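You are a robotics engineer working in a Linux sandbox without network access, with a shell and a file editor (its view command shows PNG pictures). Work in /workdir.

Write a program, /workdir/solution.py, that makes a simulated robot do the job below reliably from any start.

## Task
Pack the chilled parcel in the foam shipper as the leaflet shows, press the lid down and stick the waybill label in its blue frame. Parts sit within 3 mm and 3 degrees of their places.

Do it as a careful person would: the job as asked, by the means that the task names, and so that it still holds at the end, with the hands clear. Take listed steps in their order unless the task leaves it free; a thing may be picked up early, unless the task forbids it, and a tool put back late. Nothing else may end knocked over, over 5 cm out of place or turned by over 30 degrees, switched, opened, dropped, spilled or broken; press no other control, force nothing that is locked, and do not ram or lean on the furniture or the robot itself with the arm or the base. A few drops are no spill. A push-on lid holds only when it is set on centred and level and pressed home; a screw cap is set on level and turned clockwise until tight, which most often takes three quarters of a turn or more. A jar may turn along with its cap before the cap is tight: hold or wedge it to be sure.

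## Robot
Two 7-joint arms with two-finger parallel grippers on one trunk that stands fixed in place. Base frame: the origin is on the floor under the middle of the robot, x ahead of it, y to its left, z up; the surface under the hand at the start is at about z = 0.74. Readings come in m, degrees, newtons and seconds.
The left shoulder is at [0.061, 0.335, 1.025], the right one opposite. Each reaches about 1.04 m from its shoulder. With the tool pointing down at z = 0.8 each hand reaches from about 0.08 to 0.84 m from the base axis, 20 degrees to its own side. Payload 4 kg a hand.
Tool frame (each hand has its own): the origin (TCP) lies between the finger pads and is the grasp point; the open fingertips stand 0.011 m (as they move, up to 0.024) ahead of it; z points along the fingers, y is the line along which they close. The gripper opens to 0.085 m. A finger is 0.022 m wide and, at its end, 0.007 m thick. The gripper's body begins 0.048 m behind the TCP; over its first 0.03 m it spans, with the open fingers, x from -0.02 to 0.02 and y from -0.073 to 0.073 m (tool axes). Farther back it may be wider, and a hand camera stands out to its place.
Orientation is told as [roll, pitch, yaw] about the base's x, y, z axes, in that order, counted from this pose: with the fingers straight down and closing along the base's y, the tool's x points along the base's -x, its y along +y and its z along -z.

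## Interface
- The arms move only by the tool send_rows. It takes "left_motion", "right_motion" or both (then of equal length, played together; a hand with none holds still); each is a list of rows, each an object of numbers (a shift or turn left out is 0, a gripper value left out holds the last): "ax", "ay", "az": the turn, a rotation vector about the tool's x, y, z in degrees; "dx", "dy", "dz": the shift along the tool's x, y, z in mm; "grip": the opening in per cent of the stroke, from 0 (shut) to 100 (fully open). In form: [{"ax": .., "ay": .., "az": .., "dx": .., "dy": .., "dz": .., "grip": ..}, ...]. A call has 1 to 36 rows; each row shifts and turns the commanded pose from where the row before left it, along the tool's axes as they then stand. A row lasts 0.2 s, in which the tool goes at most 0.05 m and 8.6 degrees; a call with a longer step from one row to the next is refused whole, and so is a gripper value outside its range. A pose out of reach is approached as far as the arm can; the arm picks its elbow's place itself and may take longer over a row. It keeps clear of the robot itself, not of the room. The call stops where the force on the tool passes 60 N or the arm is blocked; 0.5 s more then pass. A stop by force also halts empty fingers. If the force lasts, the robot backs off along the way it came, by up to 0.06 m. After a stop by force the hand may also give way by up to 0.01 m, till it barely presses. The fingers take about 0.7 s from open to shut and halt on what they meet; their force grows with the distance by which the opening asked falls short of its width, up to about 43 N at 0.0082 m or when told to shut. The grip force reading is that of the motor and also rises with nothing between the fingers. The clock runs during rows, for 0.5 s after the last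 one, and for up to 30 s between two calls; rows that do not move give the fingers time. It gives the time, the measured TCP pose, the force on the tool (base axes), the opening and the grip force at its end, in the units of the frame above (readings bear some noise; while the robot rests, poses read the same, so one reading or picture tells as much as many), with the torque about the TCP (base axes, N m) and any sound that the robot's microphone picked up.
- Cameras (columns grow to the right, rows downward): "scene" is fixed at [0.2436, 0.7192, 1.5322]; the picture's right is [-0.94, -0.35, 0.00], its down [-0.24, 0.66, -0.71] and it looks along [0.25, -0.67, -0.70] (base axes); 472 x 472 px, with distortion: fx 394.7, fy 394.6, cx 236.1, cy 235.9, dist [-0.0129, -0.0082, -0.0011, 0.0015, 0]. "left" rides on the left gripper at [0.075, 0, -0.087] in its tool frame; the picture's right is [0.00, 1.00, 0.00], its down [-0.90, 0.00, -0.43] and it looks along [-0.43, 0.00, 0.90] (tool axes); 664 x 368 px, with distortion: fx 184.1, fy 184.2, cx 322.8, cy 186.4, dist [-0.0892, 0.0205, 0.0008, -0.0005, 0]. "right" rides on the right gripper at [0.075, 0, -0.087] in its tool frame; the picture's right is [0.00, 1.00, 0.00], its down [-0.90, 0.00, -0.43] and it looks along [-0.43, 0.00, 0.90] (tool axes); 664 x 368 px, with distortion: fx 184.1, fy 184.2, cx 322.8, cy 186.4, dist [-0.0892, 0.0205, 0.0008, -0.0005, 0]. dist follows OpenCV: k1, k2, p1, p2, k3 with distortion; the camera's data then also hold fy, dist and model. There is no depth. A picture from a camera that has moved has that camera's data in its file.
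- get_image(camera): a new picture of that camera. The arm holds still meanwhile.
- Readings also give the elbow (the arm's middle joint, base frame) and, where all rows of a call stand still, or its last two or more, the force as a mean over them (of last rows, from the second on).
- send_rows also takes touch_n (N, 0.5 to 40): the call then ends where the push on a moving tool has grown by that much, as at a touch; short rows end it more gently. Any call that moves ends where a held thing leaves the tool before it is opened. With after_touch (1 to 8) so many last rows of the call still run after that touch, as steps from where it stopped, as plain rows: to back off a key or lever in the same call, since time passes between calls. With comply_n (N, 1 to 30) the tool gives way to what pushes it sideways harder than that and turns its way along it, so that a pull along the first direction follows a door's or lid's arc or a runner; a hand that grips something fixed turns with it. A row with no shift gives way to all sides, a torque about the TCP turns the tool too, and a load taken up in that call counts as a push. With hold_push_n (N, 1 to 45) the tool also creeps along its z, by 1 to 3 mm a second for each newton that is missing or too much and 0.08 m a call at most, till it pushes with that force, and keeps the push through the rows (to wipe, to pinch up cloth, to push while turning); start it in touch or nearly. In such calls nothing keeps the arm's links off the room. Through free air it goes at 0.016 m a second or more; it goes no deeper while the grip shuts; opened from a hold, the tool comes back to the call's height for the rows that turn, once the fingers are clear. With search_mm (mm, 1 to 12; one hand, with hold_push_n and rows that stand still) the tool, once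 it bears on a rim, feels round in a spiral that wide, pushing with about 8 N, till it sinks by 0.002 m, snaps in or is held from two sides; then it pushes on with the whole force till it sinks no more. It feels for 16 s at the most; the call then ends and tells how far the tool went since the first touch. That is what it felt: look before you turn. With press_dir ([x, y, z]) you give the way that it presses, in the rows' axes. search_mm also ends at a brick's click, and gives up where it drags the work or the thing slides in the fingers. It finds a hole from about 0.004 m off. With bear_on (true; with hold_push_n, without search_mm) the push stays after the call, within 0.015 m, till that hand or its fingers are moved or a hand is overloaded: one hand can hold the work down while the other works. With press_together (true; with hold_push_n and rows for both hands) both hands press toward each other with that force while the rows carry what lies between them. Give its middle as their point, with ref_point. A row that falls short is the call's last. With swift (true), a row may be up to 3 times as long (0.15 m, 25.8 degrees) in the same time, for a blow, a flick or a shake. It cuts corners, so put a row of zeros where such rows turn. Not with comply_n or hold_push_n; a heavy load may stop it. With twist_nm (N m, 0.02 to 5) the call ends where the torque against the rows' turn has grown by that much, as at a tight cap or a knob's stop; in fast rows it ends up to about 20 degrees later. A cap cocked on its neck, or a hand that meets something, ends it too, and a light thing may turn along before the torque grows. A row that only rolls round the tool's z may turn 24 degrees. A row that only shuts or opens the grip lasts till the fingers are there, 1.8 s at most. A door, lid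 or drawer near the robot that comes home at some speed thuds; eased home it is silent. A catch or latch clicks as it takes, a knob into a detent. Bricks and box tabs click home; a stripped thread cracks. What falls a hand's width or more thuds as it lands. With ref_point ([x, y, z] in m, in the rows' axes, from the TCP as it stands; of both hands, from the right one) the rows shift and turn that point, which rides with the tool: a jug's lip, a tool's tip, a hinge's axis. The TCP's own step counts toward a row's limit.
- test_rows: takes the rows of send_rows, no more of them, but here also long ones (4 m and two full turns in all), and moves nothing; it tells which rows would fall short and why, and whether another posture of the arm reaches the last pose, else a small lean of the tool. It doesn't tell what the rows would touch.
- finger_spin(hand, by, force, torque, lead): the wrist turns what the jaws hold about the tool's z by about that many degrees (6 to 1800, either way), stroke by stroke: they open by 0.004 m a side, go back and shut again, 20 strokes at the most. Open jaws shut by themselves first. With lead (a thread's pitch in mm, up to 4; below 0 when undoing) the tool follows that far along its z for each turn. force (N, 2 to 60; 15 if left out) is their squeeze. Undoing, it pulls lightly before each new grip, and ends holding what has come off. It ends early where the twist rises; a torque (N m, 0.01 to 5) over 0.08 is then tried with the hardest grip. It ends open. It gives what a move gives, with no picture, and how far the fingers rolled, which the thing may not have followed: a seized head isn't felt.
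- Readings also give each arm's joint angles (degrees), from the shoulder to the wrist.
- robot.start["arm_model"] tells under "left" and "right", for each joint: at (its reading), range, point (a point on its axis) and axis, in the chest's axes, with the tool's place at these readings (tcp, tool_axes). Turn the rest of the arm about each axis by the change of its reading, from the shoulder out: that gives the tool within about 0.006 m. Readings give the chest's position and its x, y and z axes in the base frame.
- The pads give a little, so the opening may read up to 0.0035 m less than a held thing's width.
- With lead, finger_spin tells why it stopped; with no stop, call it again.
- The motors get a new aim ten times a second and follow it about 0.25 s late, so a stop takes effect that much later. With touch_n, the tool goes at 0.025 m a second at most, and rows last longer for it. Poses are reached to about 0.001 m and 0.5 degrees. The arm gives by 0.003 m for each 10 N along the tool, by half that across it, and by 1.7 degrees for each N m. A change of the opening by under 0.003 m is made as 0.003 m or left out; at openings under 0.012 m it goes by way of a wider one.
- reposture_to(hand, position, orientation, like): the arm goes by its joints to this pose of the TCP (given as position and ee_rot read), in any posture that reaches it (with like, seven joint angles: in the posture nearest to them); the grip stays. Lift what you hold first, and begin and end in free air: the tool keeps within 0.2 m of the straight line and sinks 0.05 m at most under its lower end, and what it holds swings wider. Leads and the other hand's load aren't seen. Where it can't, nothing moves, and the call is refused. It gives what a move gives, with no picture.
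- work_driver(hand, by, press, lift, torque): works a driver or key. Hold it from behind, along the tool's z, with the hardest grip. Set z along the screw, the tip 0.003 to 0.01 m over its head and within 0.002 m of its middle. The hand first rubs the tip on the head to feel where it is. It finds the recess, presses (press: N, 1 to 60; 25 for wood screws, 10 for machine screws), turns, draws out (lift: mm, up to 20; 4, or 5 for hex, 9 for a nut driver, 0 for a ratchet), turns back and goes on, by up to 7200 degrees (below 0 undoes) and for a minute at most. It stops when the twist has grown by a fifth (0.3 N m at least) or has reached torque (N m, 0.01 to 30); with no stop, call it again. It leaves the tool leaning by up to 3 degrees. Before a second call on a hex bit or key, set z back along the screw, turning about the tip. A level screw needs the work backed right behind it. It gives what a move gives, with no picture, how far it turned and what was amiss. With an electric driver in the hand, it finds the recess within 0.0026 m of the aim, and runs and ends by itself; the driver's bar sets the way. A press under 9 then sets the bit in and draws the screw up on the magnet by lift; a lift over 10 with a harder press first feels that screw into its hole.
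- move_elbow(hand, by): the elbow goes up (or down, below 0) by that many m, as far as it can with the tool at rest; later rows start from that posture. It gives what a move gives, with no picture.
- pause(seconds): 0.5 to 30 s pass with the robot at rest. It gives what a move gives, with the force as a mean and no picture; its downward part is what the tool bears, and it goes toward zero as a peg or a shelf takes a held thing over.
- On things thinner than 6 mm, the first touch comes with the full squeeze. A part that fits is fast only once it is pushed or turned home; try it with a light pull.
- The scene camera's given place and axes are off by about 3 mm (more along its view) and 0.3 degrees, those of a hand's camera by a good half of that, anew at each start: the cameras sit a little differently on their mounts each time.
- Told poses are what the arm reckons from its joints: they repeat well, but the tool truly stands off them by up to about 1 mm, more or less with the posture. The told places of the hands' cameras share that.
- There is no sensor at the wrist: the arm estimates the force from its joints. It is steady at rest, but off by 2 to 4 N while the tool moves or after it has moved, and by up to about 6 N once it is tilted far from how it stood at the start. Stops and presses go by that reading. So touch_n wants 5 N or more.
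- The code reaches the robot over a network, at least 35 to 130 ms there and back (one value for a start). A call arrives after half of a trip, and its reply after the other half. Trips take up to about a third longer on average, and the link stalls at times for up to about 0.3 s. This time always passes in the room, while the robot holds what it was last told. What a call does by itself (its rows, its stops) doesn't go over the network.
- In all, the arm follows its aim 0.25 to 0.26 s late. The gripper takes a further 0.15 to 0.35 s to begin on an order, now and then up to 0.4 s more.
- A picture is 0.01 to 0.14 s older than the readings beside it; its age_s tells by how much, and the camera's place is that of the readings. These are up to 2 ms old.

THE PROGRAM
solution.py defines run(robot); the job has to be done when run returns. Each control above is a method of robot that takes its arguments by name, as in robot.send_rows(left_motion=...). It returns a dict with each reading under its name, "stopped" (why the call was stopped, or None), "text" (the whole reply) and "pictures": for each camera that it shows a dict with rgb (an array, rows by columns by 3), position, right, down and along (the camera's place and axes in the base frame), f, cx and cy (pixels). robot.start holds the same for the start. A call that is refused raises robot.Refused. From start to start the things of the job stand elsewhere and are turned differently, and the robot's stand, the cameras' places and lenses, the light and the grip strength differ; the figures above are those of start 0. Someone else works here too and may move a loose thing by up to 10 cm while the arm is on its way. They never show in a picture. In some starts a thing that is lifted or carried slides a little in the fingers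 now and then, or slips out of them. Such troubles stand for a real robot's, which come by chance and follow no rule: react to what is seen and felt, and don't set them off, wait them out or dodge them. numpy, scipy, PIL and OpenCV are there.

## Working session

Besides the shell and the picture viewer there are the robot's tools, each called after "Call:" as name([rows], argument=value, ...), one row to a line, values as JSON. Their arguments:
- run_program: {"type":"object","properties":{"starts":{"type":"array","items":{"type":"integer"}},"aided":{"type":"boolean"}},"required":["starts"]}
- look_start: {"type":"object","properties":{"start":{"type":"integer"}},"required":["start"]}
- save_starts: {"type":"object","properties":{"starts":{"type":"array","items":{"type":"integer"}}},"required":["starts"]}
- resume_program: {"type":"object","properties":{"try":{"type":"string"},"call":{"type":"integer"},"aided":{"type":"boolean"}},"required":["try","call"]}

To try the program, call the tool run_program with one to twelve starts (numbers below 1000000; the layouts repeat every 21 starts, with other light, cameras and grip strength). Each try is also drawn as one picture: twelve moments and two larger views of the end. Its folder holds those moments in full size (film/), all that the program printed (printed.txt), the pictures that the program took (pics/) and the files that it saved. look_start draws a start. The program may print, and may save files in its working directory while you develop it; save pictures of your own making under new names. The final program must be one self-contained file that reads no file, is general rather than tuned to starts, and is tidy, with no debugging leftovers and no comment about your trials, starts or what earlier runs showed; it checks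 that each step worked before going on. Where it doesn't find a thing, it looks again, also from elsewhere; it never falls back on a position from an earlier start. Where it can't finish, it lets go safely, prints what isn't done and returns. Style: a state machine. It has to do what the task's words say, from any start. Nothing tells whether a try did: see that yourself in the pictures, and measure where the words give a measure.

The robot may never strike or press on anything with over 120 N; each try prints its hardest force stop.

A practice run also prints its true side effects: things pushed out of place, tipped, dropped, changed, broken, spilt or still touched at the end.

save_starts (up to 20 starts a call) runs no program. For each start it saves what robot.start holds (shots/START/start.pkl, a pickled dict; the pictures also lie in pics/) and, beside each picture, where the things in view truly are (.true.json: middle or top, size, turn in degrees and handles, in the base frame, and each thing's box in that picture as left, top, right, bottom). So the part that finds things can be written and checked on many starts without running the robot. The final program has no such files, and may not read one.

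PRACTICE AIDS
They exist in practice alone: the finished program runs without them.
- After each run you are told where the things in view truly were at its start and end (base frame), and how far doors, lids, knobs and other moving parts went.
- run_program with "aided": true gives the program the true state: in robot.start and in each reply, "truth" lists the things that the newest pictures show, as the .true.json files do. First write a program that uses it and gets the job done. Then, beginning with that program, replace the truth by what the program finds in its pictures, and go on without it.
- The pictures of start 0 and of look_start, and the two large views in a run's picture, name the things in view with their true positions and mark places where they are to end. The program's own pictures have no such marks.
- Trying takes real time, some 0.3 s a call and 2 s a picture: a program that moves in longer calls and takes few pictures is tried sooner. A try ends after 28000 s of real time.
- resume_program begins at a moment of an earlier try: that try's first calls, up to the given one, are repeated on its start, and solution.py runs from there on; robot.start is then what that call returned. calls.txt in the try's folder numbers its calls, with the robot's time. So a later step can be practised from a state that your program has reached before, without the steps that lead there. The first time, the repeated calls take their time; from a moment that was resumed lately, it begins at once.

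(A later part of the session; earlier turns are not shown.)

```bash
cd /workdir; cat src/p50_arm.py src/p60_plan.py
```

```text
# ---------------------------------------------------------------- the arms

DOWN = np.diag([-1.0, 1.0, -1.0])
HEADROOM = 0.02                         # between what is carried and the highest thing on the table


class Setback(Exception):
    """A step that didn't work out."""


def between(a, b, step, twist=0.0):
    """Poses along the straight way from a to b, at most `step` apart, turning by `twist` about the vertical."""
    rest = turn_vector(a.R.T @ turn(UP, -twist) @ b.R)
    count = int(np.ceil(max(np.linalg.norm(b.p - a.p) / step, (abs(twist) + np.linalg.norm(rest)) / 8, 1)))
    return [Pose(a.p + (b.p - a.p) * t,
                 turn(UP, twist * t) @ a.R @ Rotation.from_rotvec(rest * t, degrees=True).as_matrix())
            for t in np.arange(1, count + 1) / count]


def rows(path):
    """The rows that lead from each pose to the next."""
    return [dict(zip(("dx", "dy", "dz", "ax", "ay", "az"), np.r_[1000 * a.local(b.p), turn_vector(a.R.T @ b.R)].tolist()))
            for a, b in zip(path, path[1:])]


class Link:
    """The robot's controls, and the newest readings."""

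    def __init__(self, robot):
        self.robot, self.readings = robot, dict(robot.start)

    def call(self, control, **arguments):
        try:
            reply = getattr(self.robot, control)(**arguments)
        except self.robot.Refused as refusal:
            raise Setback(f"{control} was refused: {refusal}") from refusal
        self.readings.update(reply)
        return reply


class Arm:
    """One arm with its camera. `aim` is the pose that it was last sent to, `load` the plan whose thing it holds."""

    def __init__(self, link, hand):
        self.link, self.hand = link, hand
        chest = Pose(link.readings["chest position"], np.array(link.readings["chest axes"]).T)
        self.kinematics = Kinematics(link.readings["arm_model"][hand], chest)
        self.aim, self.load = self.pose, None
        self.mount, self.gain, self.calibrated = Pose(), 1.0, False
        self.rest = Pose((0.42, 0.45 * self.kinematics.outward, 1.02), hand_axes(0))

    def reading(self, name):
        return self.link.readings[f"{self.hand}_{name}"]

    @property
    def pose(self):
        turned = Rotation.from_euler("xyz", self.reading("ee_rot"), degrees=True).as_matrix()
        return Pose(self.reading("position"), turned @ DOWN)

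    @property
    def width(self):
        return self.reading("gripper_width")

    def is_at(self, pose, distance, angle):
        return np.linalg.norm(self.pose.p - pose.p) < distance and self.pose.angle_to(pose) < angle

    def follow(self, path, opening=None, **options):
        """Goes along the poses, one a row. Tells whether the hand came to the last one."""
        path = [self.aim] + path + path[-1:]
        motion = rows(path)
        if opening is not None:
            motion[0]["grip"] = 100 * opening / FULL_OPENING
        for done in range(0, len(motion), 36):
            part = motion[done:done + 36]
            reply = self.link.call("send_rows", **{self.hand + "_motion": part}, **options)
            self.aim = path[done + len(part)]
            came = not reply["stopped"] and self.is_at(self.aim, 0.012, 4)
            if not came or not self.is_at(self.aim, 0.0022, 1.2):
                self.aim = self.pose
            if not came:
                return False
        return True

    def can_follow(self, path):
        every = len(path) // 30 + 1
        motion = rows([self.aim] + path[every - 1::every] + path[-1:])
        return "fall short" not in self.link.robot.test_rows(**{self.hand + "_motion": motion})["text"]

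    def line(self, goal, step=0.03, **options):
        return self.follow(between(self.aim, goal, step), **options)

    def go(self, goal, step=0.03, **options):
        if not self.line(goal, step, **options):
            raise Setback(f"the {self.hand} hand didn't get where it was sent")

    def lift(self, height):
        self.line(self.within_reach(self.aim.raised(height)))

    def back_off(self, distance, step=0.01):
        self.line(self.aim.moved(-distance * self.aim.R[:, 2]), step)

    def settle(self, goal):
        """Takes out what the hand stands off the goal, and gives the aim at which it stands best."""
        for _ in range(3):
            off = goal.p - self.pose.p
            if np.hypot(*off[:2]) < 0.0008 and abs(off[2]) < 0.0012 and self.pose.angle_to(goal) < 0.6:
                break
            self.line(Pose(self.aim.p + 0.7 * off, goal.R))
        return self.aim

    def grip(self, opening):
        self.link.call("send_rows", **{self.hand + "_motion": [{"grip": 100 * opening / FULL_OPENING}]})

    def let_go(self):
        self.grip(self.load.release)
        self.load = None

    def reposture(self, goal):
        angles, _ = self.kinematics.posture(goal, 0.733)
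        if angles is None:
            raise Setback(f"the {self.hand} arm can't reach there")
        orientation = Rotation.from_matrix(goal.R @ DOWN).as_euler("xyz", degrees=True)
        reply = self.link.call("reposture_to", hand=self.hand, position=goal.p.tolist(),
                               orientation=orientation.tolist(), like=angles.tolist())
        self.aim = goal if self.is_at(goal, 0.0022, 1.2) else self.pose
        if reply["stopped"]:
            raise Setback(f"the {self.hand} arm was stopped")

    def within_reach(self, pose):
        """The pose, shifted level toward the shoulder or away from it as far as the arm demands."""
        wrist = self.kinematics.wrist(pose)
        level = np.hypot(*wrist[:2])
        allowed = np.clip(level, self.kinematics.nearest(wrist[2]), np.sqrt(max(0.727 ** 2 - wrist[2] ** 2, 0)))
        return pose.moved((allowed - level) * unit(wrist * [1, 1, 0]))

    def twist_to(self, goal):
        """The turn about the vertical to the goal that keeps the wrist's last joint within its range."""
        model = self.kinematics
        x, y, z, w = Rotation.from_matrix(goal.R @ self.aim.R.T).as_quat()
        twist = wrap(np.degrees(2 * np.arctan2(z, w)))
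        angles, _ = model.posture(self.within_reach(goal), 0.733)
        if angles is None:
            return twist
        swing = wrap(bearing(model.wrist(goal)) - bearing(model.wrist(self.aim)))
        roll = swing + model.signs[6] * (self.reading("joint angles")[6] - angles[6])
        return roll + wrap(twist - roll)

    def route(self, goal, twist, room):
        """The way across over everything on the table, bent where there is too little room."""
        start, end, routes = self.aloft(self.aim, room), self.aloft(goal, room), []
        for back, up in ((0, 0), (0.05, 0), (0.1, 0), (0.05, 0.05), (0.15, 0.05), (-0.08, 0.05)):
            a, b = (pose.moved(np.array([-back, 0, up])) for pose in (start, end))
            across = [start] + between(start, a, 0.04) + between(a, b, 0.046, twist) + between(b, end, 0.04)
            across = [self.within_reach(self.aloft(pose, room)) for pose in across]
            routes.append((min(room.gaps(pose.at(self.shape()), self.load and self.load.thing).min() for pose in across), across))
            if routes[-1][0] > 0.012:
                break
        return max(routes, key=first)[1]

    def shape(self):
        """Points over the hand and its load, in tool axes."""
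        return np.vstack([hand_points(FULL_OPENING)] + ([self.load.outline()] if self.load else []))

    def aloft(self, pose, room, headroom=HEADROOM):
        """The pose, raised till the hand and its load are over everything on the table."""
        level = room.highest(self.load and self.load.thing) + headroom
        return pose.raised(max(0.0, level - pose.at(self.shape())[:, 2].min()))

    def way(self, goal, room):
        """A path up, across and down to the goal that the arm can follow, or None."""
        near = self.twist_to(goal)
        for twist in (near, near - 360 * np.sign(near))[:1 + (abs(near) > 70)]:
            across = self.route(goal, twist, room)
            corners = [self.aim] + across + [goal]
            path = [pose for a, b in zip(corners, corners[1:]) if np.linalg.norm(a.p - b.p) > 2e-4 or a.angle_to(b) > 0.1
                    for pose in between(a, b, 0.048 if b in across[1:] else 0.03)] or [goal]
            if self.can_follow(path):
                return path
        return None

    def travel(self, goal, room, opening=FULL_OPENING):
        """Goes to the goal over everything on the table. Empty fingers take the given opening on the way."""
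        if room.gaps(goal.at(hand_points(opening)), self.load and self.load.thing).min() < -0.005:
            raise Setback(f"there is no room for the {self.hand} hand")
        path = self.way(goal, room)
        if not path:
            self.line(self.within_reach(self.aloft(self.aim, room, 0.07)))
            if self.reading("joint angles")[1] < 0:
                # The shoulder has turned over; it can only turn back where the upper arm stands upright.
                self.line(self.rest)
                self.reposture(self.rest)
            self.reposture(self.within_reach(self.aloft(goal, room, 0.07)))
            path = between(self.aim, goal, 0.03)
        self.follow(path, None if self.load else opening)
        if self.link.readings["stopped"]:
            raise Setback(f"the {self.hand} arm was stopped on its way")
        if not self.is_at(goal, 0.0022, 1.2):
            self.go(goal)

    def retire(self, room):
        if not self.is_at(self.rest, 0.01, 5):
            self.travel(self.rest, room)

    def press(self, pads, forces, room):
        """Presses straight down with the shut fingertips at each of these poses in turn."""
        self.travel(pads[0].raised(0.03), room, opening=0)
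        for pad, force in zip(pads, forces):
            over = pad.at_height(max(self.aim.p[2], pad.p[2] + 0.012))
            self.follow(between(self.aim, over, 0.04) + between(over, pad.raised(0.002), 0.008))
            self.follow([self.aim] * 9, hold_push_n=force, press_dir=(-pad.R[2]).tolist(), bear_on=True)
            firm = self.reading("contact_force")[2] > 0.6 * force and -0.025 < self.pose.p[2] - pad.p[2] < 0.006
            self.line(self.aim.at_height(pad.p[2] + 0.035), 0.015)
            if not firm:
                raise Setback("the fingers found nothing firm to press")

    def body(self, pose, opening):
        """Points along the arm and over its hand at a pose, each with the radius of what lies round it."""
        hand = pose.at(hand_points(opening))
        angles, _ = self.kinematics.posture(pose, 0.733)
        joints = self.kinematics.forward(self.reading("joint angles") if angles is None else angles)[1]
        links = np.vstack([np.linspace(joints[1], joints[3], 8), np.linspace(joints[3], joints[5], 8)])
        return np.vstack([hand, links]), np.r_[np.zeros(len(hand)), np.full(len(links), 0.05)]

    def crowding(self, pose, opening, others):
        """A cost that grows as the arm at this pose nears the other arm's bodies, and is infinite close by."""
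        points, radii = self.body(pose, opening)
        gap = min((spatial.distance.cdist(points, other) - radii[:, None] - thick).min() for other, thick in others)
        return 0.6 / gap if gap > 0.03 else np.inf

    def look(self):
        """A new view, without the fingers."""
        view = View(self.link.robot.get_image(camera=self.hand)["pictures"][self.hand], self.mount, self.gain)
        view.hide_fingers(self.pose, self.width)
        return view


# ---------------------------------------------------------------- grasps and places

class Place:
    """Where a part belongs, in the shipper's axes; it passes the rim shifted by `bias`.
    A place that isn't `packed` is a spot elsewhere, in the base's axes."""

    def __init__(self, kind, pose, bias=(0, 0, 0), packed=True):
        self.kind, self.pose, self.bias, self.packed = kind, pose, np.array(bias, float), packed


PACKING = ([Place(LONG_DIVIDER, Pose.flat(0, 0, FLOOR, 0))]
           + [Place(SHORT_DIVIDER, Pose.flat(0.030 * a, 0, FLOOR, 90)) for a in SIDES]
           + [Place(HONEY, Pose.flat(0, 0.0302 * b, FLOOR, 0)) for b in SIDES]
           + [Place(CHILLI, Pose.flat(0.0602 * a, 0.0302 * b, FLOOR, 0)) for a in SIDES for b in SIDES]
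           + [Place(BRICK, Pose.flat(0.1075 * a, 0.030 * b, FLOOR, 90), (-0.002 * a, -0.0005 * b, 0))
              for a in SIDES for b in SIDES]
           + [Place(LID, Pose.flat(0, 0, LEDGE, 0))])
LID_PLACE = PACKING[-1]
LABEL_PLACE = Place(LABEL, Pose.flat(0, 0, LEDGE + LID_TOP, 0))


class Grasp:
    """A way to hold a thing across its `width`: `tool` is the hand's pose in the thing's axes, once the fingers have
    `tipped` it square to the pads. They come over it by `depth` at their `opening`, and let go to `release`."""

    def __init__(self, tool, width, opening, release, depth, cost, tipped):
        self.tool, self.width, self.opening, self.release = tool, width, opening, release
        self.depth, self.cost, self.tipped = depth, cost, tipped


def top_grasp(kind, width, opening, release, low, side, pitch, x=0.0, lean=0.0, cost=0.0):
    """The pads meet the thing at `x` along it and reach from the height `low` up to its top; `side` and `pitch`
    turn the hand in the thing's axes; a divider may be tipped by `lean` in its rack."""
    axes, swing, depth = hand_axes(side, pitch), np.radians(pitch), kind.height - low
    back = depth / 2 * np.cos(swing)
    contact = np.array([x, 0, low + back * np.cos(swing) + 0.011 * abs(np.sin(swing))])
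    cost += abs(pitch) / 12 + (pitch / 30) ** 2 + (pitch < 0) + abs(lean) / 3
    return Grasp(Pose(contact - (tip_ahead(width) - back) * axes[:, 2], axes), width, opening, release, depth, cost,
                 Pose(R=turn((1, 0, 0), lean)))


def divider_grasps(kind, offsets):
    return [top_grasp(kind, 0.003, 0.020, 0.014, low, side, pitch, x, lean, cost)
            for low, cost in ((0.014, 0), (0.022, 8)) for side in (0, 180) for x in offsets
            for pitch in (0, 12, 24, 33, 42, -12, -24) for lean in (0, 3, -3, 6, -6, 9, -9)]


def bottle_grasps(kind):
    return [top_grasp(kind, 0.035, 0.055, 0.047, 0.059, side, pitch) for side in range(0, 360, 30)
            for pitch in (0, 12, 24, 36, -15, -30)]


PITCHES = (0, 10, 20, 30, 40, -10, -20, -30)
GRASPS = {
    LONG_DIVIDER: divider_grasps(LONG_DIVIDER, (0.0,)),
    SHORT_DIVIDER: divider_grasps(SHORT_DIVIDER, (-0.030, -0.021, 0.021, 0.030)),
    CHILLI: bottle_grasps(CHILLI),
    HONEY: bottle_grasps(HONEY),
    BRICK: [top_grasp(BRICK, 0.019, 0.036, 0.026, 0.0495, side, pitch) for side in (0, 180) for pitch in PITCHES],
    LID: [top_grasp(LID, 0.041, FULL_OPENING, FULL_OPENING, LID_TOP + 0.001, side, pitch, x) for side in (0, 180)
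          for x in (-HANDLE_AT, HANDLE_AT) for pitch in PITCHES],
}
# Grasps that only serve to set a thing down nearer by.
SPARE_GRASPS = {BRICK: [top_grasp(BRICK, 0.055, 0.075, 0.07, 0.04, side, pitch) for side in (90, 270) for pitch in PITCHES]}


class Plan:
    """One part's move: the arm and grasp that take it, and its place, turned by `spin`.
    A plan with a `sequel` ends where the other hand takes the part over. The hold on a fallen divider is `unsure`."""

    def __init__(self, arm, thing, grasp, place, spin, cost):
        self.arm, self.thing, self.grasp, self.place, self.spin, self.cost = arm, thing, grasp, place, spin, cost
        self.in_hand, self.release, self.tries = grasp.tool.inv(), grasp.release, 0
        self.sequel, self.unsure = None, thing.fallen and thing.kind in DIVIDERS

    def pick(self):
        return self.thing.pose @ self.grasp.tipped @ self.grasp.tool

    def before(self, room_to_spare):
        """The hand's pose before it comes over the thing."""
        pick = self.pick()
        return pick.moved((-pick.R[:, 2] if self.thing.fallen else UP) * (self.grasp.depth + room_to_spare))

    def note_hold(self, tool):
        """Notes where the thing sits in fingers that have shut on it at this pose: they square it to the pads."""
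        self.in_hand.p[[0, 2]] = tool.local(self.thing.pose.p)[[0, 2]]

    def note_slide(self, view, shape):
        """Notes how the thing sits in the fingers if this view shows that it has slid."""
        tool = self.arm.pose
        held, (x, y, _) = tool @ self.in_hand, tool.R.T
        free = freedoms(("shift", x, 0.002), ("shift", y, 0.001), ("shift", UP, 0.008), ("turn", y, 6))
        free[-1, :3] = np.cross(free[-1, 3:], held.p - tool.p)
        for ways in (free,) if self.unsure else (free[:-1], free):
            fit = max((Fit(shape, held.raised(-sunk), [view], ways, reaches=(6, 4, 2, 2))
                       for sunk in (0, 0.008, 0.016, 0.024, -0.008)), key=lambda fit: round(fit.share, 1))
            if fit.good(0.7):
                if self.unsure or fit.pose.angle_to(held) > 3:
                    self.in_hand = tool.inv() @ fit.pose.moved(y * (y @ (held.p - fit.pose.p)))
                elif abs(fit.pose.p[2] - held.p[2]) > 0.0025:
                    self.in_hand = tool.inv() @ held.at_height(fit.pose.p[2])
                return

    def turn_back(self, room):
        """Makes the spot from which the thing was taken its place; or, if it had fallen, a free one nearby.
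        Gives the hand's pose there."""
        spots = (spot for spot in (free_spots(room, self.thing) if self.thing.fallen else ())
                 if np.isfinite(effort(room, self.arm, spot @ self.in_hand.inv(), self.release, self.thing)))
        self.place, self.spin, self.sequel = Place(self.thing.kind, next(spots, self.thing.pose), packed=False), 0, None
        return self.put(room)

    def held_kind(self):
        return SQUEEZED_LID if self.thing.kind is LID and self.arm.width < 0.06 else self.thing.kind

    def is_held(self):
        if self.thing.kind is LID:
            return 0.03 < self.arm.width < 0.075
        return max(-0.005, -0.5 * self.grasp.width) < self.arm.width - self.grasp.width < 0.003

    def check_hold(self):
        if not self.is_held():
            raise Setback(f"the {self.thing.kind.name} has slipped out")

    def outline(self):
        """Points round the held thing, in tool axes."""
        return self.in_hand.at(self.held_kind().corners)

    def target(self, room):
        frame = room.one(SHIPPER).pose if self.place.packed else Pose()
        return frame @ self.place.pose @ Pose.flat(0, 0, 0, self.spin)

    def put(self, room):
        return self.target(room) @ self.in_hand.inv()


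def effort(room, arm, tool, opening, thing, least_gap=0.001):
    """How awkward it is for the hand to come down to a pose: infinite if it is out of reach or blocked."""
    cost = arm.kinematics.posture(tool, 0.727)[1] + (min(0, arm.kinematics.outward * tool.p[1] + 0.08) / 0.08) ** 2
    if np.isfinite(cost):
        cost += arm.kinematics.posture(tool.raised(0.04), 0.733)[1]
    if np.isfinite(cost):
        gaps = room.gaps(tool.at(hand_points(opening)), thing, heed=0.015)
        cost += np.inf if gaps.min() < least_gap else 4 * ((1 - np.minimum(gaps, 0.015) / 0.015) ** 2).sum()
    return cost


def pick_effort(room, arm, thing, grasp):
    """The effort of taking a thing in a grasp. To take a fallen one, the fingers may brush its surroundings."""
    return effort(room, arm, thing.pose @ grasp.tipped @ grasp.tool, grasp.opening, thing, -0.001 if thing.fallen else 0.001)


def best_put(room, arm, thing, grasp, target, place):
    """The plan that sets a thing in this grasp down at the target pose with the least effort."""
    cost, spin = min((effort(room, arm, target @ Pose.flat(0, 0, 0, spin) @ grasp.tool, grasp.release, thing), spin)
                     for spin in range(0, 360, thing.kind.period or 30))
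    return Plan(arm, thing, grasp, place, spin, grasp.cost + cost)


def best_plan(room, arms, thing, grasps, target, place):
    """The easiest way to take a thing to the target pose, or None."""
    best, least = None, np.inf
    for arm, grasp in itertools.product(arms, sorted(grasps, key=lambda grasp: grasp.cost)):
        cost = 1.5 * arms.index(arm)
        if cost + grasp.cost < least:
            cost += pick_effort(room, arm, thing, grasp)
        if cost + grasp.cost < least:
            plan = best_put(room, arm, thing, grasp, target, place)
            if cost + plan.cost < least:
                best, least = plan, cost + plan.cost
    return best


def free_spots(room, thing):
    """Poses on the table at which a thing would stand free, the nearest first."""
    spots = [Pose.flat(x, y, TABLE, yaw) for x in np.arange(0.34, 0.7, 0.04) for y in np.arange(-0.44, 0.45, 0.04)
             for yaw in (0, 45, 90, 135)[:4 if thing.kind.period else 1]]
    return (spot for spot in sorted(spots, key=lambda spot: apart(spot, thing.pose))
            if room.gaps(spot.at(thing.kind.corners), thing)[1:].min() > 0.035)


def staging_plan(room, arms, thing, target):
    """A way to set a thing down on a free spot from which it can be packed, or None."""
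    kind = thing.kind
    for spot in itertools.islice(free_spots(room, thing), 40):
        place = Place(kind, spot, packed=False)
        plan = best_plan(room, arms, thing, GRASPS[kind] + SPARE_GRASPS.get(kind, []), spot, place)
        if plan and best_plan(room, arms, Thing(kind, spot), GRASPS[kind], target, place):
            return plan
    return None


def viewpoint(room, arm, spot, offset, side):
    """The hand's pose at which its camera, about at this offset from a spot, sees it clear of the fingers."""
    eye = spot + offset
    for _ in range(2):
        axes = hand_axes(side, 8 + np.degrees(np.arctan2((spot - eye) @ heading(side), (eye - spot)[2])))
        pose = arm.within_reach(arm.aloft(Pose(eye - axes @ CAMERA_AT, axes), room))
        eye = pose.at(CAMERA_AT)
    return pose


def easiest_views(room, arms, spot, height):
    """The arm, and three poses of it, from which its camera sees a spot best from about this height over it."""
    options = []
    for arm, side in itertools.product(arms, range(0, 360, 30)):
        offsets = height * np.array([(-0.3, -0.55, 1), (0.35, 0, 1), (-0.3, 0.55, 1)]) @ turn(UP, side).T
        poses = [viewpoint(room, arm, spot, offset, side) for offset in offsets]
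        cost = sum(effort(room, arm, pose, FULL_OPENING, None) / 3 + 30 * np.linalg.norm(pose.at(CAMERA_AT) - spot - offset)
                   for pose, offset in zip(poses, offsets))
        options.append((cost + 2 * arms.index(arm) + arm.aim.angle_to(poses[0]) / 60, arm, poses))
    _, arm, poses = min(options, key=first)
    return arm, poses[::-1] if apart(arm.aim, poses[-1]) < apart(arm.aim, poses[0]) else poses


def easiest_press(room, arms, spots):
    """The arm, and its poses, that press best on these spots of the lid."""
    best, least = (None, None), np.inf
    for arm, side in itertools.product(arms, range(0, 360, 30)):
        pads = [fingertips(spot, hand_axes(room.one(LID).pose.yaw + side)) for spot in spots]
        cost = np.mean([effort(room, arm, pad.raised(0.02), 0.0, None) for pad in pads])
        cost += arms.index(arm) + arm.aim.angle_to(pads[0]) / 90 + (side % 90 > 0)
        if cost < least:
            best, least = (arm, pads), cost
    return best
```

```bash
cd /workdir; cat src/p40_kinds.py src/p68_find.py src/p65_label.py; cat dev/d_log.py; cat lg.sh mk.sh
```

```text
# ---------------------------------------------------------------- the things of the job

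def slab(half, bottom, top):
    return box_corners((-half[0], half[0]), (-half[1], half[1]), (bottom, top))


def facing(edges, eye, least):
    """Keeps the edges from whose dark side the eye looks, by at least the slope `least`."""
    rays = eye - edges.points
    return edges.only(-(rays * edges.bright).sum(1) > least * rays[:, 2])


class Body:
    """An upright box in a thing's axes, with its upright edges rounded by `radius`."""

    def __init__(self, half, bottom, top, centre=(0, 0), radius=0.0):
        self.centre = np.array([*centre, (bottom + top) / 2])
        self.half, self.radius = np.array([*half, (top - bottom) / 2]), radius
        if radius:
            self.corners = np.vstack([circle(radius, bottom, 12), circle(radius, top, 12)])
        else:
            self.corners = slab(half, bottom, top) + [*centre, 0]

    def distance(self, points):
        q = np.abs(points - self.centre) - self.half + [self.radius, self.radius, 0]
        side = np.hypot(*np.maximum(q[:, :2], 0).T) + np.minimum(q[:, :2].max(1), 0) - self.radius
        return np.hypot(np.maximum(side, 0), np.maximum(q[:, 2], 0)) + np.minimum(np.maximum(side, q[:, 2]), 0)


class Kind:
    """What a kind of thing measures and looks like. `shape(eye)` gives the edges to fit, `layers` the cuts
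    to search with, `period` the turn after which it looks the same (None: any)."""

    def __init__(self, name, bodies, shape, layers=(), period=180, base=TABLE):
        self.name, self.bodies, self.shape = name, bodies, shape
        self.layers, self.period, self.base = layers, period, base
        self.corners = np.vstack([body.corners for body in bodies])
        self.size = np.hypot(*self.corners[:, :2].T).max()
        self.height = self.corners[:, 2].max()

    def top_shape(self, eye):
        """The edges that still show once the thing is packed."""
        return [edges.only(edges.points[:, 2] > 0.033) for edges in self.shape(eye)]

    def outline(self, eye):
        """The edges of a divider that hangs free."""
        return [silhouette("card", [self.corners], eye)]

    def spot(self, views, area, count, base=None):
        """Rough poses of such things in the area, each with a score."""
        large = self.size > 0.05
        yaws = np.arange(0, self.period, 4 if large else 10) if self.period else [0.0]
        return search(self.layers, yaws, views, area, base or self.base, 0.004 if large else 0.003, count)

    def find(self, views, area, count=1, guesses=(), base=None):
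        """Up to `count` fits of such things standing in the area, the best first."""
        fits = [(Fit(self.shape, pose, views, reaches=(8, 4, 2, 2)), 0.6) for pose in guesses]
        for pose, score in self.spot(views, area, count + 3, base):
            # A single picture places a thing poorly along the line of sight.
            sight = unit((pose.p - views[0].camera.p) * [1, 1, 0])
            fits += [(Fit(self.shape, pose.moved(sight * shift), views, reaches=(8, 4, 2, 2)), score)
                     for shift in ((0, -0.012, 0.012) if len(views) == 1 else (0,))]
        found = []
        for fit, _ in sorted(fits, key=lambda pair: -pair[0].share - pair[1]):
            if fit.good(0.45) and all(np.linalg.norm(fit.pose.p - other.pose.p) > 0.025 for other in found):
                found.append(fit)
        return found[:count]


SHIPPER_OUTSIDE = rectangle("light", SHIPPER_HALF, LEDGE)
SHIPPER_INSIDE = rectangle("light", CAVITY_HALF, LIP, bright_inside=False)
LABEL_EDGES = rectangle("light", LABEL_HALF, 0.0, pitch=0.004)
RACK_EDGES = rectangle("brown", RACK_HALF, RACK_TOP)
BOTTLE_PIECES = [np.vstack([circle(0.0175, 0.078), circle(0.0175, 0.058)]),
                 np.vstack([circle(0.017, 0.058), circle(0.026, 0.045), circle(0.026, 0.034)])]
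BRICK_PIECES = [np.vstack([slab((0.0272, 0.0093), 0.0025, 0.0655), slab((0.0247, 0.0068), 0, 0.068)])]


def shipper_shape(eye):
    return [facing(SHIPPER_OUTSIDE, eye, -1.0), facing(SHIPPER_INSIDE, eye, 0.15)]


def rack_shape(eye):
    return [facing(RACK_EDGES, eye, -0.3)]


def bottle_kind(name, colour):
    bodies = [Body((r, r), bottom, top, radius=r)
              for r, bottom, top in ((0.026, 0, 0.047), (0.0215, 0.047, 0.053), (0.0175, 0.053, 0.078))]
    layers = [Layer("is " + colour, z, (r, r), r) for z, r in ((0.077, 0.0175), (0.042, 0.026))]
    return Kind(name, bodies, lambda eye: [silhouette(colour, BOTTLE_PIECES, eye)], layers, None)


def divider_kind(name, length):
    half = (length / 2, 0.0015)
    top = rectangle("brown", half, 0.044, pitch=0.004, trim=0.001)
    return Kind(name, [Body(half, 0, 0.044)], lambda eye: [top])


def frame_lines(z, width=1.0, pitch=0.006):
    """The outer and inner edges of the lid's blue frame."""
    return [rectangle("blue", np.add(FRAME_HALF, side * FRAME_LINE / 2) * (1, width), z, side > 0, pitch, 0.007) for side in SIDES]


def lid_kind(width):
    """The lid, squeezed to this share of its width."""
    half, frame, handle = (np.multiply(half, (1, width)) for half in (SHIPPER_HALF, FRAME_HALF, HANDLE_HALF))
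    edges = [rectangle("light", half, LID_TOP)] + frame_lines(LID_TOP, width)
    bodies = [Body(half, 0, LID_TOP)] + [Body(handle, LID_TOP, HANDLE_TOP, (s * HANDLE_AT, 0)) for s in SIDES]
    return Kind("lid", bodies, lambda eye: edges,
                [Layer("is white", LID_TOP, half, shows=(-0.03, -0.002)),
                 Layer("is ink", LID_TOP, frame, shows=(-0.002, 0.002), lacks=(0.006, 0.012))])


WALL = 0.0175 / 2
SHIPPER = Kind("shipper",
               [Body(SHIPPER_HALF, 0, FLOOR)]
               + [Body((SHIPPER_HALF[0], WALL), 0, LIP, (0, s * (CAVITY_HALF[1] + WALL))) for s in SIDES]
               + [Body((WALL, SHIPPER_HALF[1]), 0, LIP, (s * (CAVITY_HALF[0] + WALL), 0)) for s in SIDES]
               + [Body((0.0035, CAVITY_HALF[1]), 0, WALL_TOP, (s * CROSS_WALL, 0)) for s in SIDES],
               shipper_shape,
               [Layer("is white", LEDGE, SHIPPER_HALF, shows=(-0.015, -0.002)),
                Layer("is white", LIP, CAVITY_HALF, shows=(0.001, 0.008), lacks=(-0.010, -0.002))])
LID, SQUEEZED_LID = lid_kind(1.0), lid_kind(0.6)
LABEL = Kind("waybill label", [Body(LABEL_HALF, 0, 0.0005)], lambda eye: [LABEL_EDGES],
             [Layer("is paper", 0.0, LABEL_HALF, shows=(-0.012, -0.001))], base=TABLE + LABEL_LEVEL)
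RACK = Kind("divider rack",
            [Body((RACK_HALF[0], 0.046), 0, RACK_TOP, (0, 0.012))]
            + [Body((half, 0.0012), 0, 0.016, (0, slot + s * 0.004))
               for half, slot in zip((0.093, 0.063, 0.063), RACK_SLOTS) for s in SIDES],
            rack_shape, [Layer("is brown", RACK_TOP, RACK_HALF, shows=(-0.03, -0.002))])
CHILLI = bottle_kind("chilli sauce bottle", "red")
HONEY = bottle_kind("honey bottle", "yellow")
BRICK = Kind("ice brick", [Body((0.0275, 0.0095), 0, 0.068)],
             lambda eye: [silhouette("blue", BRICK_PIECES, eye, 0.002)],
             [Layer("is blue", z, (0.0275, 0.0095)) for z in (0.066, 0.035, 0.003)])
LONG_DIVIDER = divider_kind("long divider", 0.179)
SHORT_DIVIDER = divider_kind("short divider", 0.118)


# ---------------------------------------------------------------- finding things

STOCK = {LID: 1, LABEL: 1, CHILLI: 4, HONEY: 2, BRICK: 4, LONG_DIVIDER: 1, SHORT_DIVIDER: 2}
DIVIDERS = (LONG_DIVIDER, SHORT_DIVIDER)
BENCH = (0.22, 0.96, -0.68, 0.60)
CROWDED = 0.35                          # the share of its edges that a part still shows among its like


def around(pose, radius):
    return pose.p[0] - radius, pose.p[0] + radius, pose.p[1] - radius, pose.p[1] + radius


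def racked(rack, views):
    """Fits of the dividers that stand in a rack at this pose."""
    fits = [(kind, Fit(kind.shape, rack @ Pose((0, slot, RACK_TOP)), views, reaches=(4, 2, 2)))
            for kind, slot in zip((LONG_DIVIDER, SHORT_DIVIDER, SHORT_DIVIDER), RACK_SLOTS)]
    return [(kind, fit) for kind, fit in fits if fit.good(0.3)]


def find_rack(views):
    """The pose of the divider rack, or None."""
    poses = [Fit(RACK.shape, pose, views, reaches=(8, 4, 2, 2)).pose for pose, score in RACK.spot(views, BENCH, 4) if score > 0.55]
    poses = [pose if pose.R[0, 1] < 0 else pose @ Pose.flat(0, 0, 0, 180) for pose in poses]
    return max(poses, key=lambda pose: sum(fit.share for _, fit in racked(pose, views)), default=None)


def spot_shipper(views):
    """The rough pose of the open shipper, which the lid resembles, or None."""
    lids = [fit.pose for fit in LID.find(views, BENCH) if fit.good(0.5)]
    spots = [pose for pose, score in SHIPPER.spot(views, BENCH, 3)
             if score > 0.35 and not any(apart(pose, lid) < 0.08 for lid in lids)]
    return spots[0] if spots else None


def sight_shipper(room, views, guesses=()):
    """Notes where these views show the shipper, or its lid once that is on: about where it was, or near
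    one of the guesses. Tells whether they show it."""
    shipper, lid = room.one(SHIPPER), room.at(LID_PLACE)
    top, fits = lid or shipper, []
    for guess in [top.pose] + [top.likeliest(guess) for guess in guesses]:
        contents = [(guess @ top.pose.inv() @ thing.pose).at(thing.kind.corners) for thing in room.things if thing.place and not lid]
        fits.append(Fit(top.kind.shape, guess, [view.without(contents) for view in views], reaches=(7, 4, 2, 2)))
    fit = max(fits, key=lambda fit: fit.share * fit.good())
    if fit.good(0.72):
        room.move(shipper, fit.pose @ top.pose.inv() @ shipper.pose)
    return fit.good(0.72)


def find_lid(views, last):
    """The pose of the lid, which may lie tilted on other things, near its last pose; or None."""
    guesses = [last] + [pose for base in (0, 0.03, LEDGE, 0.075) for pose, _ in LID.spot(views, around(last, 0.16), 1, TABLE + base)]
    fits = [Fit(LID.shape, pose @ Pose(R=turn((1, 0, 0), lean)), views, 2 * ANYHOW, reaches=(14, 10, 7, 4, 2, 2))
            for pose in guesses for lean in (0, 12, -12)]
    fit = max(fits, key=lambda fit: fit.share * fit.good())
    return fit.pose if fit.good(0.6) else None


def locate(room, thing, views, radius=0.14):
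    """Notes where these views show a loose thing and its like nearby. Tells whether they show the thing."""
    kind = thing.kind
    if kind in DIVIDERS or room.in_shipper(thing.pose):
        fit = Fit(kind.top_shape, thing.pose, views, reaches=(6, 3, 2))
        if fit.good(CROWDED):
            room.move(thing, fit.pose)
        if fit.good(CROWDED) or kind in DIVIDERS:
            return fit.good(CROWDED)
    loose = room.loose(kind)
    fits = [fit for fit in kind.find(views, around(thing.pose, radius), len(loose) + 1, [thing.pose])
            if fit.good() and not room.in_shipper(fit.pose)]
    for other, fit in sorted(itertools.product(loose, fits), key=lambda pair: apart(pair[0].pose, pair[1].pose)):
        if other in loose and fit in fits and apart(other.pose, fit.pose) < (1.5 * radius if other is thing else 0.02):
            room.move(other, fit.pose)
            loose.remove(other)
            fits.remove(fit)
    return thing not in loose


def stands_packed(thing, view):
    """Tells whether this view shows a packed part in its place."""
    fit = Fit(thing.kind.top_shape, thing.pose, [view], reaches=(6, 3, 2))
    return fit.good(CROWDED) and apart(fit.pose, thing.pose) < 0.004


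def align_on_finger(view, tool, opening):
    """Corrects a view's camera by where it shows the other hand's finger against the divider that this holds."""
    finger = np.vstack(finger_sections(opening)[:2]) * [1, np.sign(tool.local(view.camera.p)[1]), 1]
    fit = Fit(lambda eye: [silhouette("blue", [finger], eye, 0.002)], tool, [view], freedoms(("shift", tool.R[:, 0], 0.003)))
    if fit.good(0.35):
        view.camera = view.camera.moved(tool.p - fit.pose.p)


# ---------------------------------------------------------------- handling the label

LABEL_BITE = 0.018                      # how far the fingers reach over the label's short edge
LABEL_OPENING = 0.028
PANEL = 2 * LABEL_HALF[0] / 3           # the label bends much like three stiff panels on springy hinges
FAR_EDGE, FAR_PANEL = Pose((LABEL_HALF[0], 0, 0)), (LABEL_HALF[0] - PANEL / 2, 0, 0)
# The far panel's rise in degrees while it is steered, while it is checked, and once the glue has taken.
STEEP, SHALLOW, LAID = 28, 12, -20
# How a hand may stand to watch the label: its distance, height and pitch.
STANCES = ((0.10, 0.06, 35), (0.14, 0.06, 43), (0.19, 0.06, 53), (0.15, 0.10, 35), (0.12, 0.08, 20), (0.16, 0.07, 25))


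def label_hold(x, height, slope, flip, swing):
    """A hand that holds a sheet by its faces, in the axes of the label or its frame: the fingertips are at x and
    `height`, and the pads slope down along x. `flip` tells the camera's side; `swing` turns the pads in their plane."""
    axes = hand_axes(90 * flip, 0, flip * (90 - slope)) @ turn((0, 1, 0), swing)
    return Pose(np.array([x, 0, height]) - tip_ahead(0) * axes[:, 2], axes)


class LabelPlan:
    """The label's move: the arm, its pinch on the feeder, and the end of the frame from which it is laid."""

    def __init__(self, arm, thing, flip, swing, pinch_slope, end, slope):
        self.arm, self.thing, self.flip, self.swing, self.slope = arm, thing, flip, swing, slope
        self.pinch = label_hold(LABEL_BITE - LABEL_HALF[0], 0, pinch_slope, flip, swing)
        self.end, self.hanging = Pose.flat(0, 0, LID_TOP, end), 44 + slope / 2
        self.shift, self.release, self.tries = Pose(), 0.012, 0

    def pick(self):
        return self.thing.pose @ self.pinch

    def turn_back(self, room):
        return self.pick()

    def outline(self):
        """Where the label's far end may hang, in tool axes."""
        down = -label_hold(0, 0, self.slope, self.flip, self.swing).R[2]
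        return (tip_ahead(0) + 3 * PANEL - LABEL_BITE) * np.array([UP, down])

    def frame(self, room):
        return room.one(LID).pose @ self.end

    def laying(self, room, rise):
        """The hand's pose while the label rests on its far edge and the far panel rises by this angle.
        Below 0 that panel lies flat, and the middle one comes down."""
        lengths = np.array([PANEL - LABEL_BITE, PANEL, PANEL])
        slopes = np.radians([self.slope, (self.slope + 2 * rise) / 3 + 5, max(rise, 0)])
        x, height = LABEL_HALF[0] - lengths @ np.cos(slopes), lengths @ np.sin(slopes)
        return self.frame(room) @ self.shift @ label_hold(x, height, self.slope, self.flip, self.swing)

    def arc(self, room, high, low):
        return [self.laying(room, rise) for rise in np.linspace(high, low, int((high - low) / 4) + 2)]


def label_plan(room, arms):
    """The easiest way to take the label to its frame, or None."""
    label, best, least = room.one(LABEL), None, np.inf
    for arm, flip, swing in itertools.product(arms, SIDES, (0, 12, -12, 24, -24, 36, -36)):
        pinches, lays = [], []
        for slope in (15, 25, 35, 45):
            tool = LabelPlan(arm, label, flip, swing, slope, 0, 44).pick()
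< truncated lines 295-299 >
...ging, LAID))
            lays.append((cost / 2 + slope / 4, end, slope))
        cost = min(pinches)[0] + min(lays)[0] + abs(swing) / 2
        if cost < least:
            best, least = LabelPlan(arm, label, flip, swing, min(pinches)[1], *min(lays)[1:]), cost
    return best


def lookouts(room, arm, plan):
    """Poses from which the arm sees the label's far panel, clear of the arm that lays it, the best first."""
    frame, options = plan.frame(room), []
    bodies = [plan.arm.body(pose, plan.release) for pose in plan.arc(room, plan.hanging + 20, LAID)[::-6] + [plan.arm.aim]]
    for side, (distance, height, pitch) in itertools.product(range(75, 286, 15), STANCES):
        post = frame @ Pose(FAR_PANEL - distance * heading(side) + height * UP, hand_axes(side, pitch))
        cost = 50 * (distance + height) + abs(side - 180) / 30 + effort(room, arm, post, FULL_OPENING, None)
        if np.isfinite(cost):
            options.append((cost + arm.crowding(post, FULL_OPENING, bodies), post))
    return [post for cost, post in sorted(options, key=first) if np.isfinite(cost)]


def sight_frame(view, last):
    """The pose of the blue frame, from its far end in this view; None if it isn't about where it was."""
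    edges = [line.only(line.points[:, 0] > 0.03) for line in frame_lines(0.0, pitch=0.003)]
    fit = Fit(lambda eye: edges, last, [view], reaches=(7, 4, 2, 2))
    return fit.pose if fit.good() and apart(fit.pose, last) < 0.008 else None


def shows_paper(view, pose):
    """Tells whether this view shows paper where a label at this pose would lie."""
    points = pose.at([(x, y, 0) for x in np.linspace(-0.03, 0.05, 9) for y in np.linspace(-0.03, 0.03, 7)])
    seen = view.sees(points)
    return view.sample(view.plane("is paper"), view.project(points))[seen].sum() > 0.4 * seen.sum()


def ink(view, pose, half):
    """The print on a flat patch, one value a millimetre: how much darker it is than its paper."""
    xs, ys = (np.arange(-round(1000 * h), round(1000 * h) + 1) / 1000 for h in half)
    uv = view.project(pose.at(np.stack(np.meshgrid(xs, ys, [0.0], indexing="ij"), -1)[:, :, 0]))
    light = cv2.GaussianBlur(view.sample(np.ascontiguousarray(view.rgb[..., 2]), uv), (0, 0), 1.0) + 1
    paper = cv2.morphologyEx(light, cv2.MORPH_CLOSE, np.ones((17, 17)))
    return (1 - light / paper) * cv2.erode(view.sample(view.clear, uv), np.ones((5, 5)))


class Print:
    """The print on the label's far panel, as a view shows it on the label at a known pose."""

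    HALF = np.array([PANEL / 2, LABEL_HALF[1]]) - 0.002

    def __init__(self, view, pose):
        self.ink = ink(view, pose @ Pose(FAR_PANEL), self.HALF)

    def match(self, view, last, rise=0.0):
        """The pose that the label will take in the axes of the frame, which was last seen at `last`, if its far
        panel is let down from about this rise. None if the view doesn't show both."""
        frame = sight_frame(view, last)
        if not frame:
            return None

        def scores(x, y, yaw, rise, reach=0.0):
            panel = Pose.flat(x / 1000, y / 1000, 0, yaw) @ FAR_EDGE @ Pose(R=turn((0, 1, 0), rise)) @ Pose((-PANEL / 2, 0, 0))
            return cv2.matchTemplate(ink(view, frame @ panel, self.HALF + (0, reach)), self.ink, cv2.TM_CCOEFF_NORMED)[0]

        grid = list(itertools.product(range(-27, 28, 3), range(-15, 16, 5)))
        rough = np.array([scores(x, 0, yaw, rise, 0.03) for x, yaw in grid])
        node, y = np.unravel_index(rough.argmax(), rough.shape)
        start = np.array([grid[node][0], y - 30, grid[node][1], rise])
        simplex = start + np.vstack([np.zeros(4), np.diag([1.5, 1, 2, 5])])
        best = optimize.minimize(lambda x: -scores(*x)[0], start, method="Nelder-Mead",
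                                 options={"initial_simplex": simplex, "xatol": 0.05})
        return Pose.flat(*best.x[:2] / 1000, 0, best.x[2]) if best.fun < -0.7 else None


# ================= development wrapper (not part of the final program) =================
import pickle, time, traceback, os, sys
_LOG = open('log.txt', 'w', buffering=1)
def dlog(*a): print(*a, file=_LOG)
NAMES = {SHIPPER: 'foam shipper', LID: 'foam lid', LABEL: 'waybill label', CHILLI: 'chilli sauce bottle', HONEY: 'honey bottle',
         BRICK: 'ice brick', LONG_DIVIDER: 'long divider', SHORT_DIVIDER: 'short divider'}
def print(*a, **k):
    import builtins
    if k or not str(a[0]).split(':')[0].islower(): builtins.print(*[str(x)[:150] if not k else x for x in a], **k)
def r1(v, k=1000): return np.round(np.array(v) * k, 1).tolist()
class Spy:
    def __init__(s, robot, n0=0):
        s._r, s.Refused, s.start, s.n, s.truth, s.pics, s.state, s.job = robot, robot.Refused, robot.start, n0, robot.start.get('truth'), [], '', None
        s.first = {}; s.last = ''; s.end = Pose()
    def __getattr__(s, name):
        f = getattr(s._r, name)
        def call(**kw):
            forced = False
            if name == 'send_rows' and DROP and s.job and s.job.plan and s.job.plan.arm.load and (s.job.plan.arm.hand + '_motion') in kw:
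                key = s.job.plan.arm.hand + '_motion'; k = DROP(s.job, s, kw[key])
                if k is not None:
                    k = min(k, len(kw[key]) - 1); m = [dict(x) for x in kw[key][:k + 3]]; m += [{} for _ in range(k + 9 - len(m))]
                    m[k]['grip'] = min(100, 100 * (s.job.plan.arm.width + 0.006) / 0.085); m[k + 4]['grip'] = 0
                    kw = {key: m}; forced = True; dlog('  FORCED DROP', s.job.plan.thing.kind.name, 'row', k)
            r = f(**kw); s.n += 1
            if forced: r['stopped'] = 'forced'
            if name == 'get_image':
                s.truth = r.get('truth')
                s.pics.append((s.state, kw['camera'], r['pictures'][kw['camera']], {k: v for k, v in s.job.link.readings.items() if k not in ('pictures', 'truth', 'arm_model')}, s.truth, s.n))
                with open('pics.pkl', 'ab') as fh: pickle.dump(s.pics.pop(), fh)
                s.report(kw['camera'])
            elif name == 'test_rows':
                if 'fall short' in r['text']: dlog('  #%d test' % s.n, r['text'][:230])
            else:
                h = kw.get('hand') or ('left' if 'left_motion' in kw else 'right')
                if h + '_position' in r:
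                    extra = [l for l in r['text'].split('\n') if l and not any(l.startswith(k) for k in ('clock', 'left_', 'right_', 'chest', 'left joints', 'right joints'))]
                    dlog('  #%d t%.1f %s %s n%d' % (s.n, r['clock'], name[:5], h[0], len(kw.get(h + '_motion', []))), r[h + '_position'], 'F', r[h + '_contact_force'], 'w', r[h + '_gripper_width'], r[h + '_grasp_force'],
                         'q', np.round(r[h + '_joint angles']).astype(int).tolist(), ' '.join(extra)[:200])
            return r
        return call
    def true(s, thing, near):
        T = [t for t in s.truth or [] if t['name'] == NAMES.get(thing.kind)]
        return min(T, key=lambda t: np.linalg.norm(np.array(t['centre']) - near), default=None)
    def report(s, cam):
        job = s.job; plan = job.plan
        msg = '  #%d pic %s' % (s.n, cam)
        lab = isinstance(plan, LabelPlan)
        if lab: s.end = plan.end; plan = None
        if s.truth and not plan and job.room.at(LID_PLACE):
            T = {t['name']: t for t in s.truth}; a, b = T.get('waybill label'), T.get('foam lid')
            if a and b:
                fr = (job.room.one(LID).pose @ s.end).R
                msg += ' | label-lid %s yaw %.1f tilt %s z %s lid tilt %s' % (r1((np.array(a['centre']) - b['centre']) @ fr), wrap(a['yaw'] + 90 - b['yaw'], 180), a['tilt'], a['foot_top_z'], b['tilt'])
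            if b: msg += ' | lid true-believed %s' % r1(np.array(b['centre']) - job.room.one(LID).pose.at([0, 0, 0.037]))
        if s.truth and plan:
            th = plan.thing; held = bool(plan.arm.load)
            pose = plan.arm.pose @ plan.in_hand if held else th.pose
            mid = pose.at([0, 0, th.kind.height / 2]); t = s.true(th, mid)
            if t:
                frame = plan.arm.pose.R if held else job.room.one(SHIPPER).pose.R if th.place else np.eye(3)
                yaw = wrap(t['yaw'] + (90 if th.kind in (BRICK, LABEL) else 0) - pose.yaw, 180) if th.kind.period else 0
                msg += ' | true-believed %s %s yaw %.1f tilt %s' % ('tool' if held else 'box' if th.place else 'base', r1((np.array(t['centre']) - mid) @ frame), yaw, t['tilt'])
            sh = job.room.one(SHIPPER); t = s.true(sh, sh.pose.p)
            if t: msg += ' | shipper %s %.1f' % (r1((np.array(t['centre']) - sh.pose.p)[:2]), wrap(t['yaw'] - sh.pose.yaw, 180))
        dlog(msg)
_fit_init = Fit.__init__
def _fit(self, shape, guess, *a, **k):
    _fit_init(self, shape, guess, *a, **k)
    fr = sys._getframe(1)
    if fr.f_code.co_name == '<genexpr>': fr = sys._getframe(2)
    caller = fr.f_code.co_name
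    if caller not in ('find', '<listcomp>', 'racked', 'find_rack', 'find_lid') and not (caller == 'note_slide' and self.share < 0.45):
        R = fr.f_locals['tool'].R if caller == 'note_slide' else np.eye(3)
        if caller == 'note_slide': guess = fr.f_locals['held']
        dlog('     fit[%s] share %.2f n%d shift %s turn %.1f' % (caller, self.share, self.seen, r1((self.pose.p - guess.p) @ R), self.pose.angle_to(guess)))
Fit.__init__ = _fit
_match = Print.match
_minimize = optimize.minimize
class optimize:
    @staticmethod
    def minimize(*a, **k):
        r = _minimize(*a, **k); dlog('     match', np.round(r.x, 1).tolist(), round(float(-r.fun), 2)); return r
def _m(self, *a, **k):
    return _match(self, *a, **k)
Print.match = _m
KIND_LIST = [SHIPPER, LID, LABEL, RACK, CHILLI, HONEY, BRICK, LONG_DIVIDER, SHORT_DIVIDER]
class Pk(pickle.Pickler):
    def persistent_id(s, o):
        if isinstance(o, Kind): return ('kind', o.name)
        if isinstance(o, Place) and o in PACKING: return ('place', PACKING.index(o))
        if o is LABEL_PLACE: return ('labelplace', 0)
        if isinstance(o, View): return ('none', 0)
        if isinstance(o, Link): return ('link', 0)
        if type(o).__name__ in ('Pose', 'Thing', 'Room', 'Arm', 'Kinematics', 'Plan', 'Grasp', 'Place') and False: return None
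class Un(pickle.Unpickler):
    def persistent_load(s, p): return [k for k in KIND_LIST if k.name == p[1]][0] if p[0] == 'kind' else PACKING[p[1]] if p[0] == 'place' else LABEL_PLACE if p[0] == 'labelplace' else None if p[0] == 'none' else s.link
    def find_class(s, m, n): return globals()[n] if n in globals() and isinstance(globals()[n], type) else super().find_class(m, n)
def snapshot(job, state, n):
    import types
    mod = sys.modules.setdefault(Pose.__module__, types.ModuleType(Pose.__module__))
    for k, v in globals().items():
        if isinstance(v, type) and v.__module__ == Pose.__module__: setattr(mod, k, v)
    os.makedirs('snap', exist_ok=True)
    with open('snap/%04d_%s.pkl' % (n, state), 'wb') as f:
        Pk(f).dump({k: v for k, v in job.__dict__.items() if not callable(v)})
RESUME = None; STOP_AT = None; HOOK = None; DROP = None
def run(robot):
    spy = Spy(robot)
    if RESUME:
        spy.n = int(os.path.basename(RESUME[0]).split('_')[0])
        job = Job.__new__(Job); link = Link(spy); u = Un(open(RESUME[0], 'rb')); u.link = link
        job.__dict__.update(dict(views={}, print=None, pressed=set(), surveys=1)); job.__dict__.update(u.load()); job.link = link
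        if job.__dict__.get('lid_pressed'): job.pressed.add(LID)
        for t in job.room.things: t.__dict__.setdefault('fallen', False)
        if job.plan:
            job.plan.__dict__.setdefault('sequel', None); job.plan.__dict__.setdefault('unsure', False)
        job.__dict__.setdefault('drags', 0)
        if hasattr(job.room, 'furniture'): job.room.furniture[0] = (Pose(), [TRUNK])
        job.__dict__.setdefault('sought', job.plan and job.plan.thing)
        for a in job.arms: a.calibrated = True; a.__dict__.setdefault('load', None)
        if not hasattr(job.room, 'furniture'):
            rack = job.room.one(RACK).pose
            job.room.furniture = [(Pose(), [TRUNK]), (rack @ LEAFLET_FOOT, [LEAFLET]), (rack, NEXT_STATIONS + [BACK_WALL])]
    else:
        job = Job(spy)
    spy.job = job
    def traced(name):
        f = getattr(Job, name)
        def state():
            spy.state = name; t0 = time.process_time()
            p = job.plan
            dlog('== %s #%d t%.1f %s' % (name, spy.n, job.link.readings.get('clock', 0), ('%s %s pitch %d lean %d depth %d cost %.0f' % (p.thing.kind.name, p.arm.hand, np.degrees(np.arcsin(p.grasp.tool.R[2, 0])), p.grasp.tipped.tilt, p.grasp.depth * 1000, p.cost)) if p and name == 'approach' else ''))
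            if name == 'choose' and spy.last == 'seek':
                th = job.sought; t = spy.true(th, th.middle())
                dlog('     FOUND', th.kind.name, th.middle().round(3).tolist(), 'tilt %.0f' % th.pose.tilt, th.fallen, t and ('err', r1(t['centre'] - th.middle()), 'tilt', t['tilt']))
            spy.last = name
            if name == 'let_go': dlog('     LETGO', r1((p.arm.pose.p - p.put(job.room).p) @ job.room.one(SHIPPER).pose.R))
            if name in SNAP_STATES: snapshot(job, name, spy.n)
            if STOP_AT and STOP_AT(job, name): return None
            try:
                return f(job)
            except Setback as e:
                dlog('!! setback', e); raise
        state.__name__ = name
        return state
    for name in STATE_NAMES:
        if hasattr(Job, name): setattr(job, name, traced(name))
    try:
        if HOOK: HOOK(job, spy)
        else: job.run(getattr(job, RESUME[1])) if RESUME else job.run()
    except Exception:
        dlog(traceback.format_exc()); print(traceback.format_exc()[-600:])
    dlog('== end t%.1f' % job.link.readings.get('clock', 0))
STATE_NAMES = 'survey take_stock seek choose approach take hand_over drag carry insert set_lid let_go inspect inspect_lid press_lid recover retry show_divider seek_shipper sight_label pinch_label post_watcher lay_label stick_label press_label inspect_label finish'.split()
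SNAP_STATES = 'choose recover seek hand_over drag pinch_label post_watcher lay_label stick_label show_divider'.split()
def tr(spy, *names):
    for t in spy.truth or []:
        if t['name'] in names: dlog('     truth', t['name'], t['centre'], 'yaw', t['yaw'], 'tilt', t['tilt'], t['foot_top_z'], t['size'])
def snap_path(run, n):
    import glob
    return glob.glob('/workdir/runs/%s/snap/%04d_*.pkl' % (run, n))[0]
def relink(job, spy):
    job.link = Link(spy)
    for a in job.arms: a.link = job.link
#!/bin/bash
# lg.sh run [from [to]] : compact log
f=$(ls -d /workdir/runs/$1*|head -1)/log.txt
sed 's/ q \[[^]]*\]//; s/ \[0.273, 0.156, 0.0[0-9]*\]//; s/; the commanded pose.*//' $f | cut -c1-${W:-170} | sed -n "${2:-1},${3:-\$}p"
#!/bin/bash
# development build: mk.sh [extra files]
cd /workdir; cat src/p*.py dev/d_log.py "$@" > solution.py; python3 -m py_compile solution.py
```

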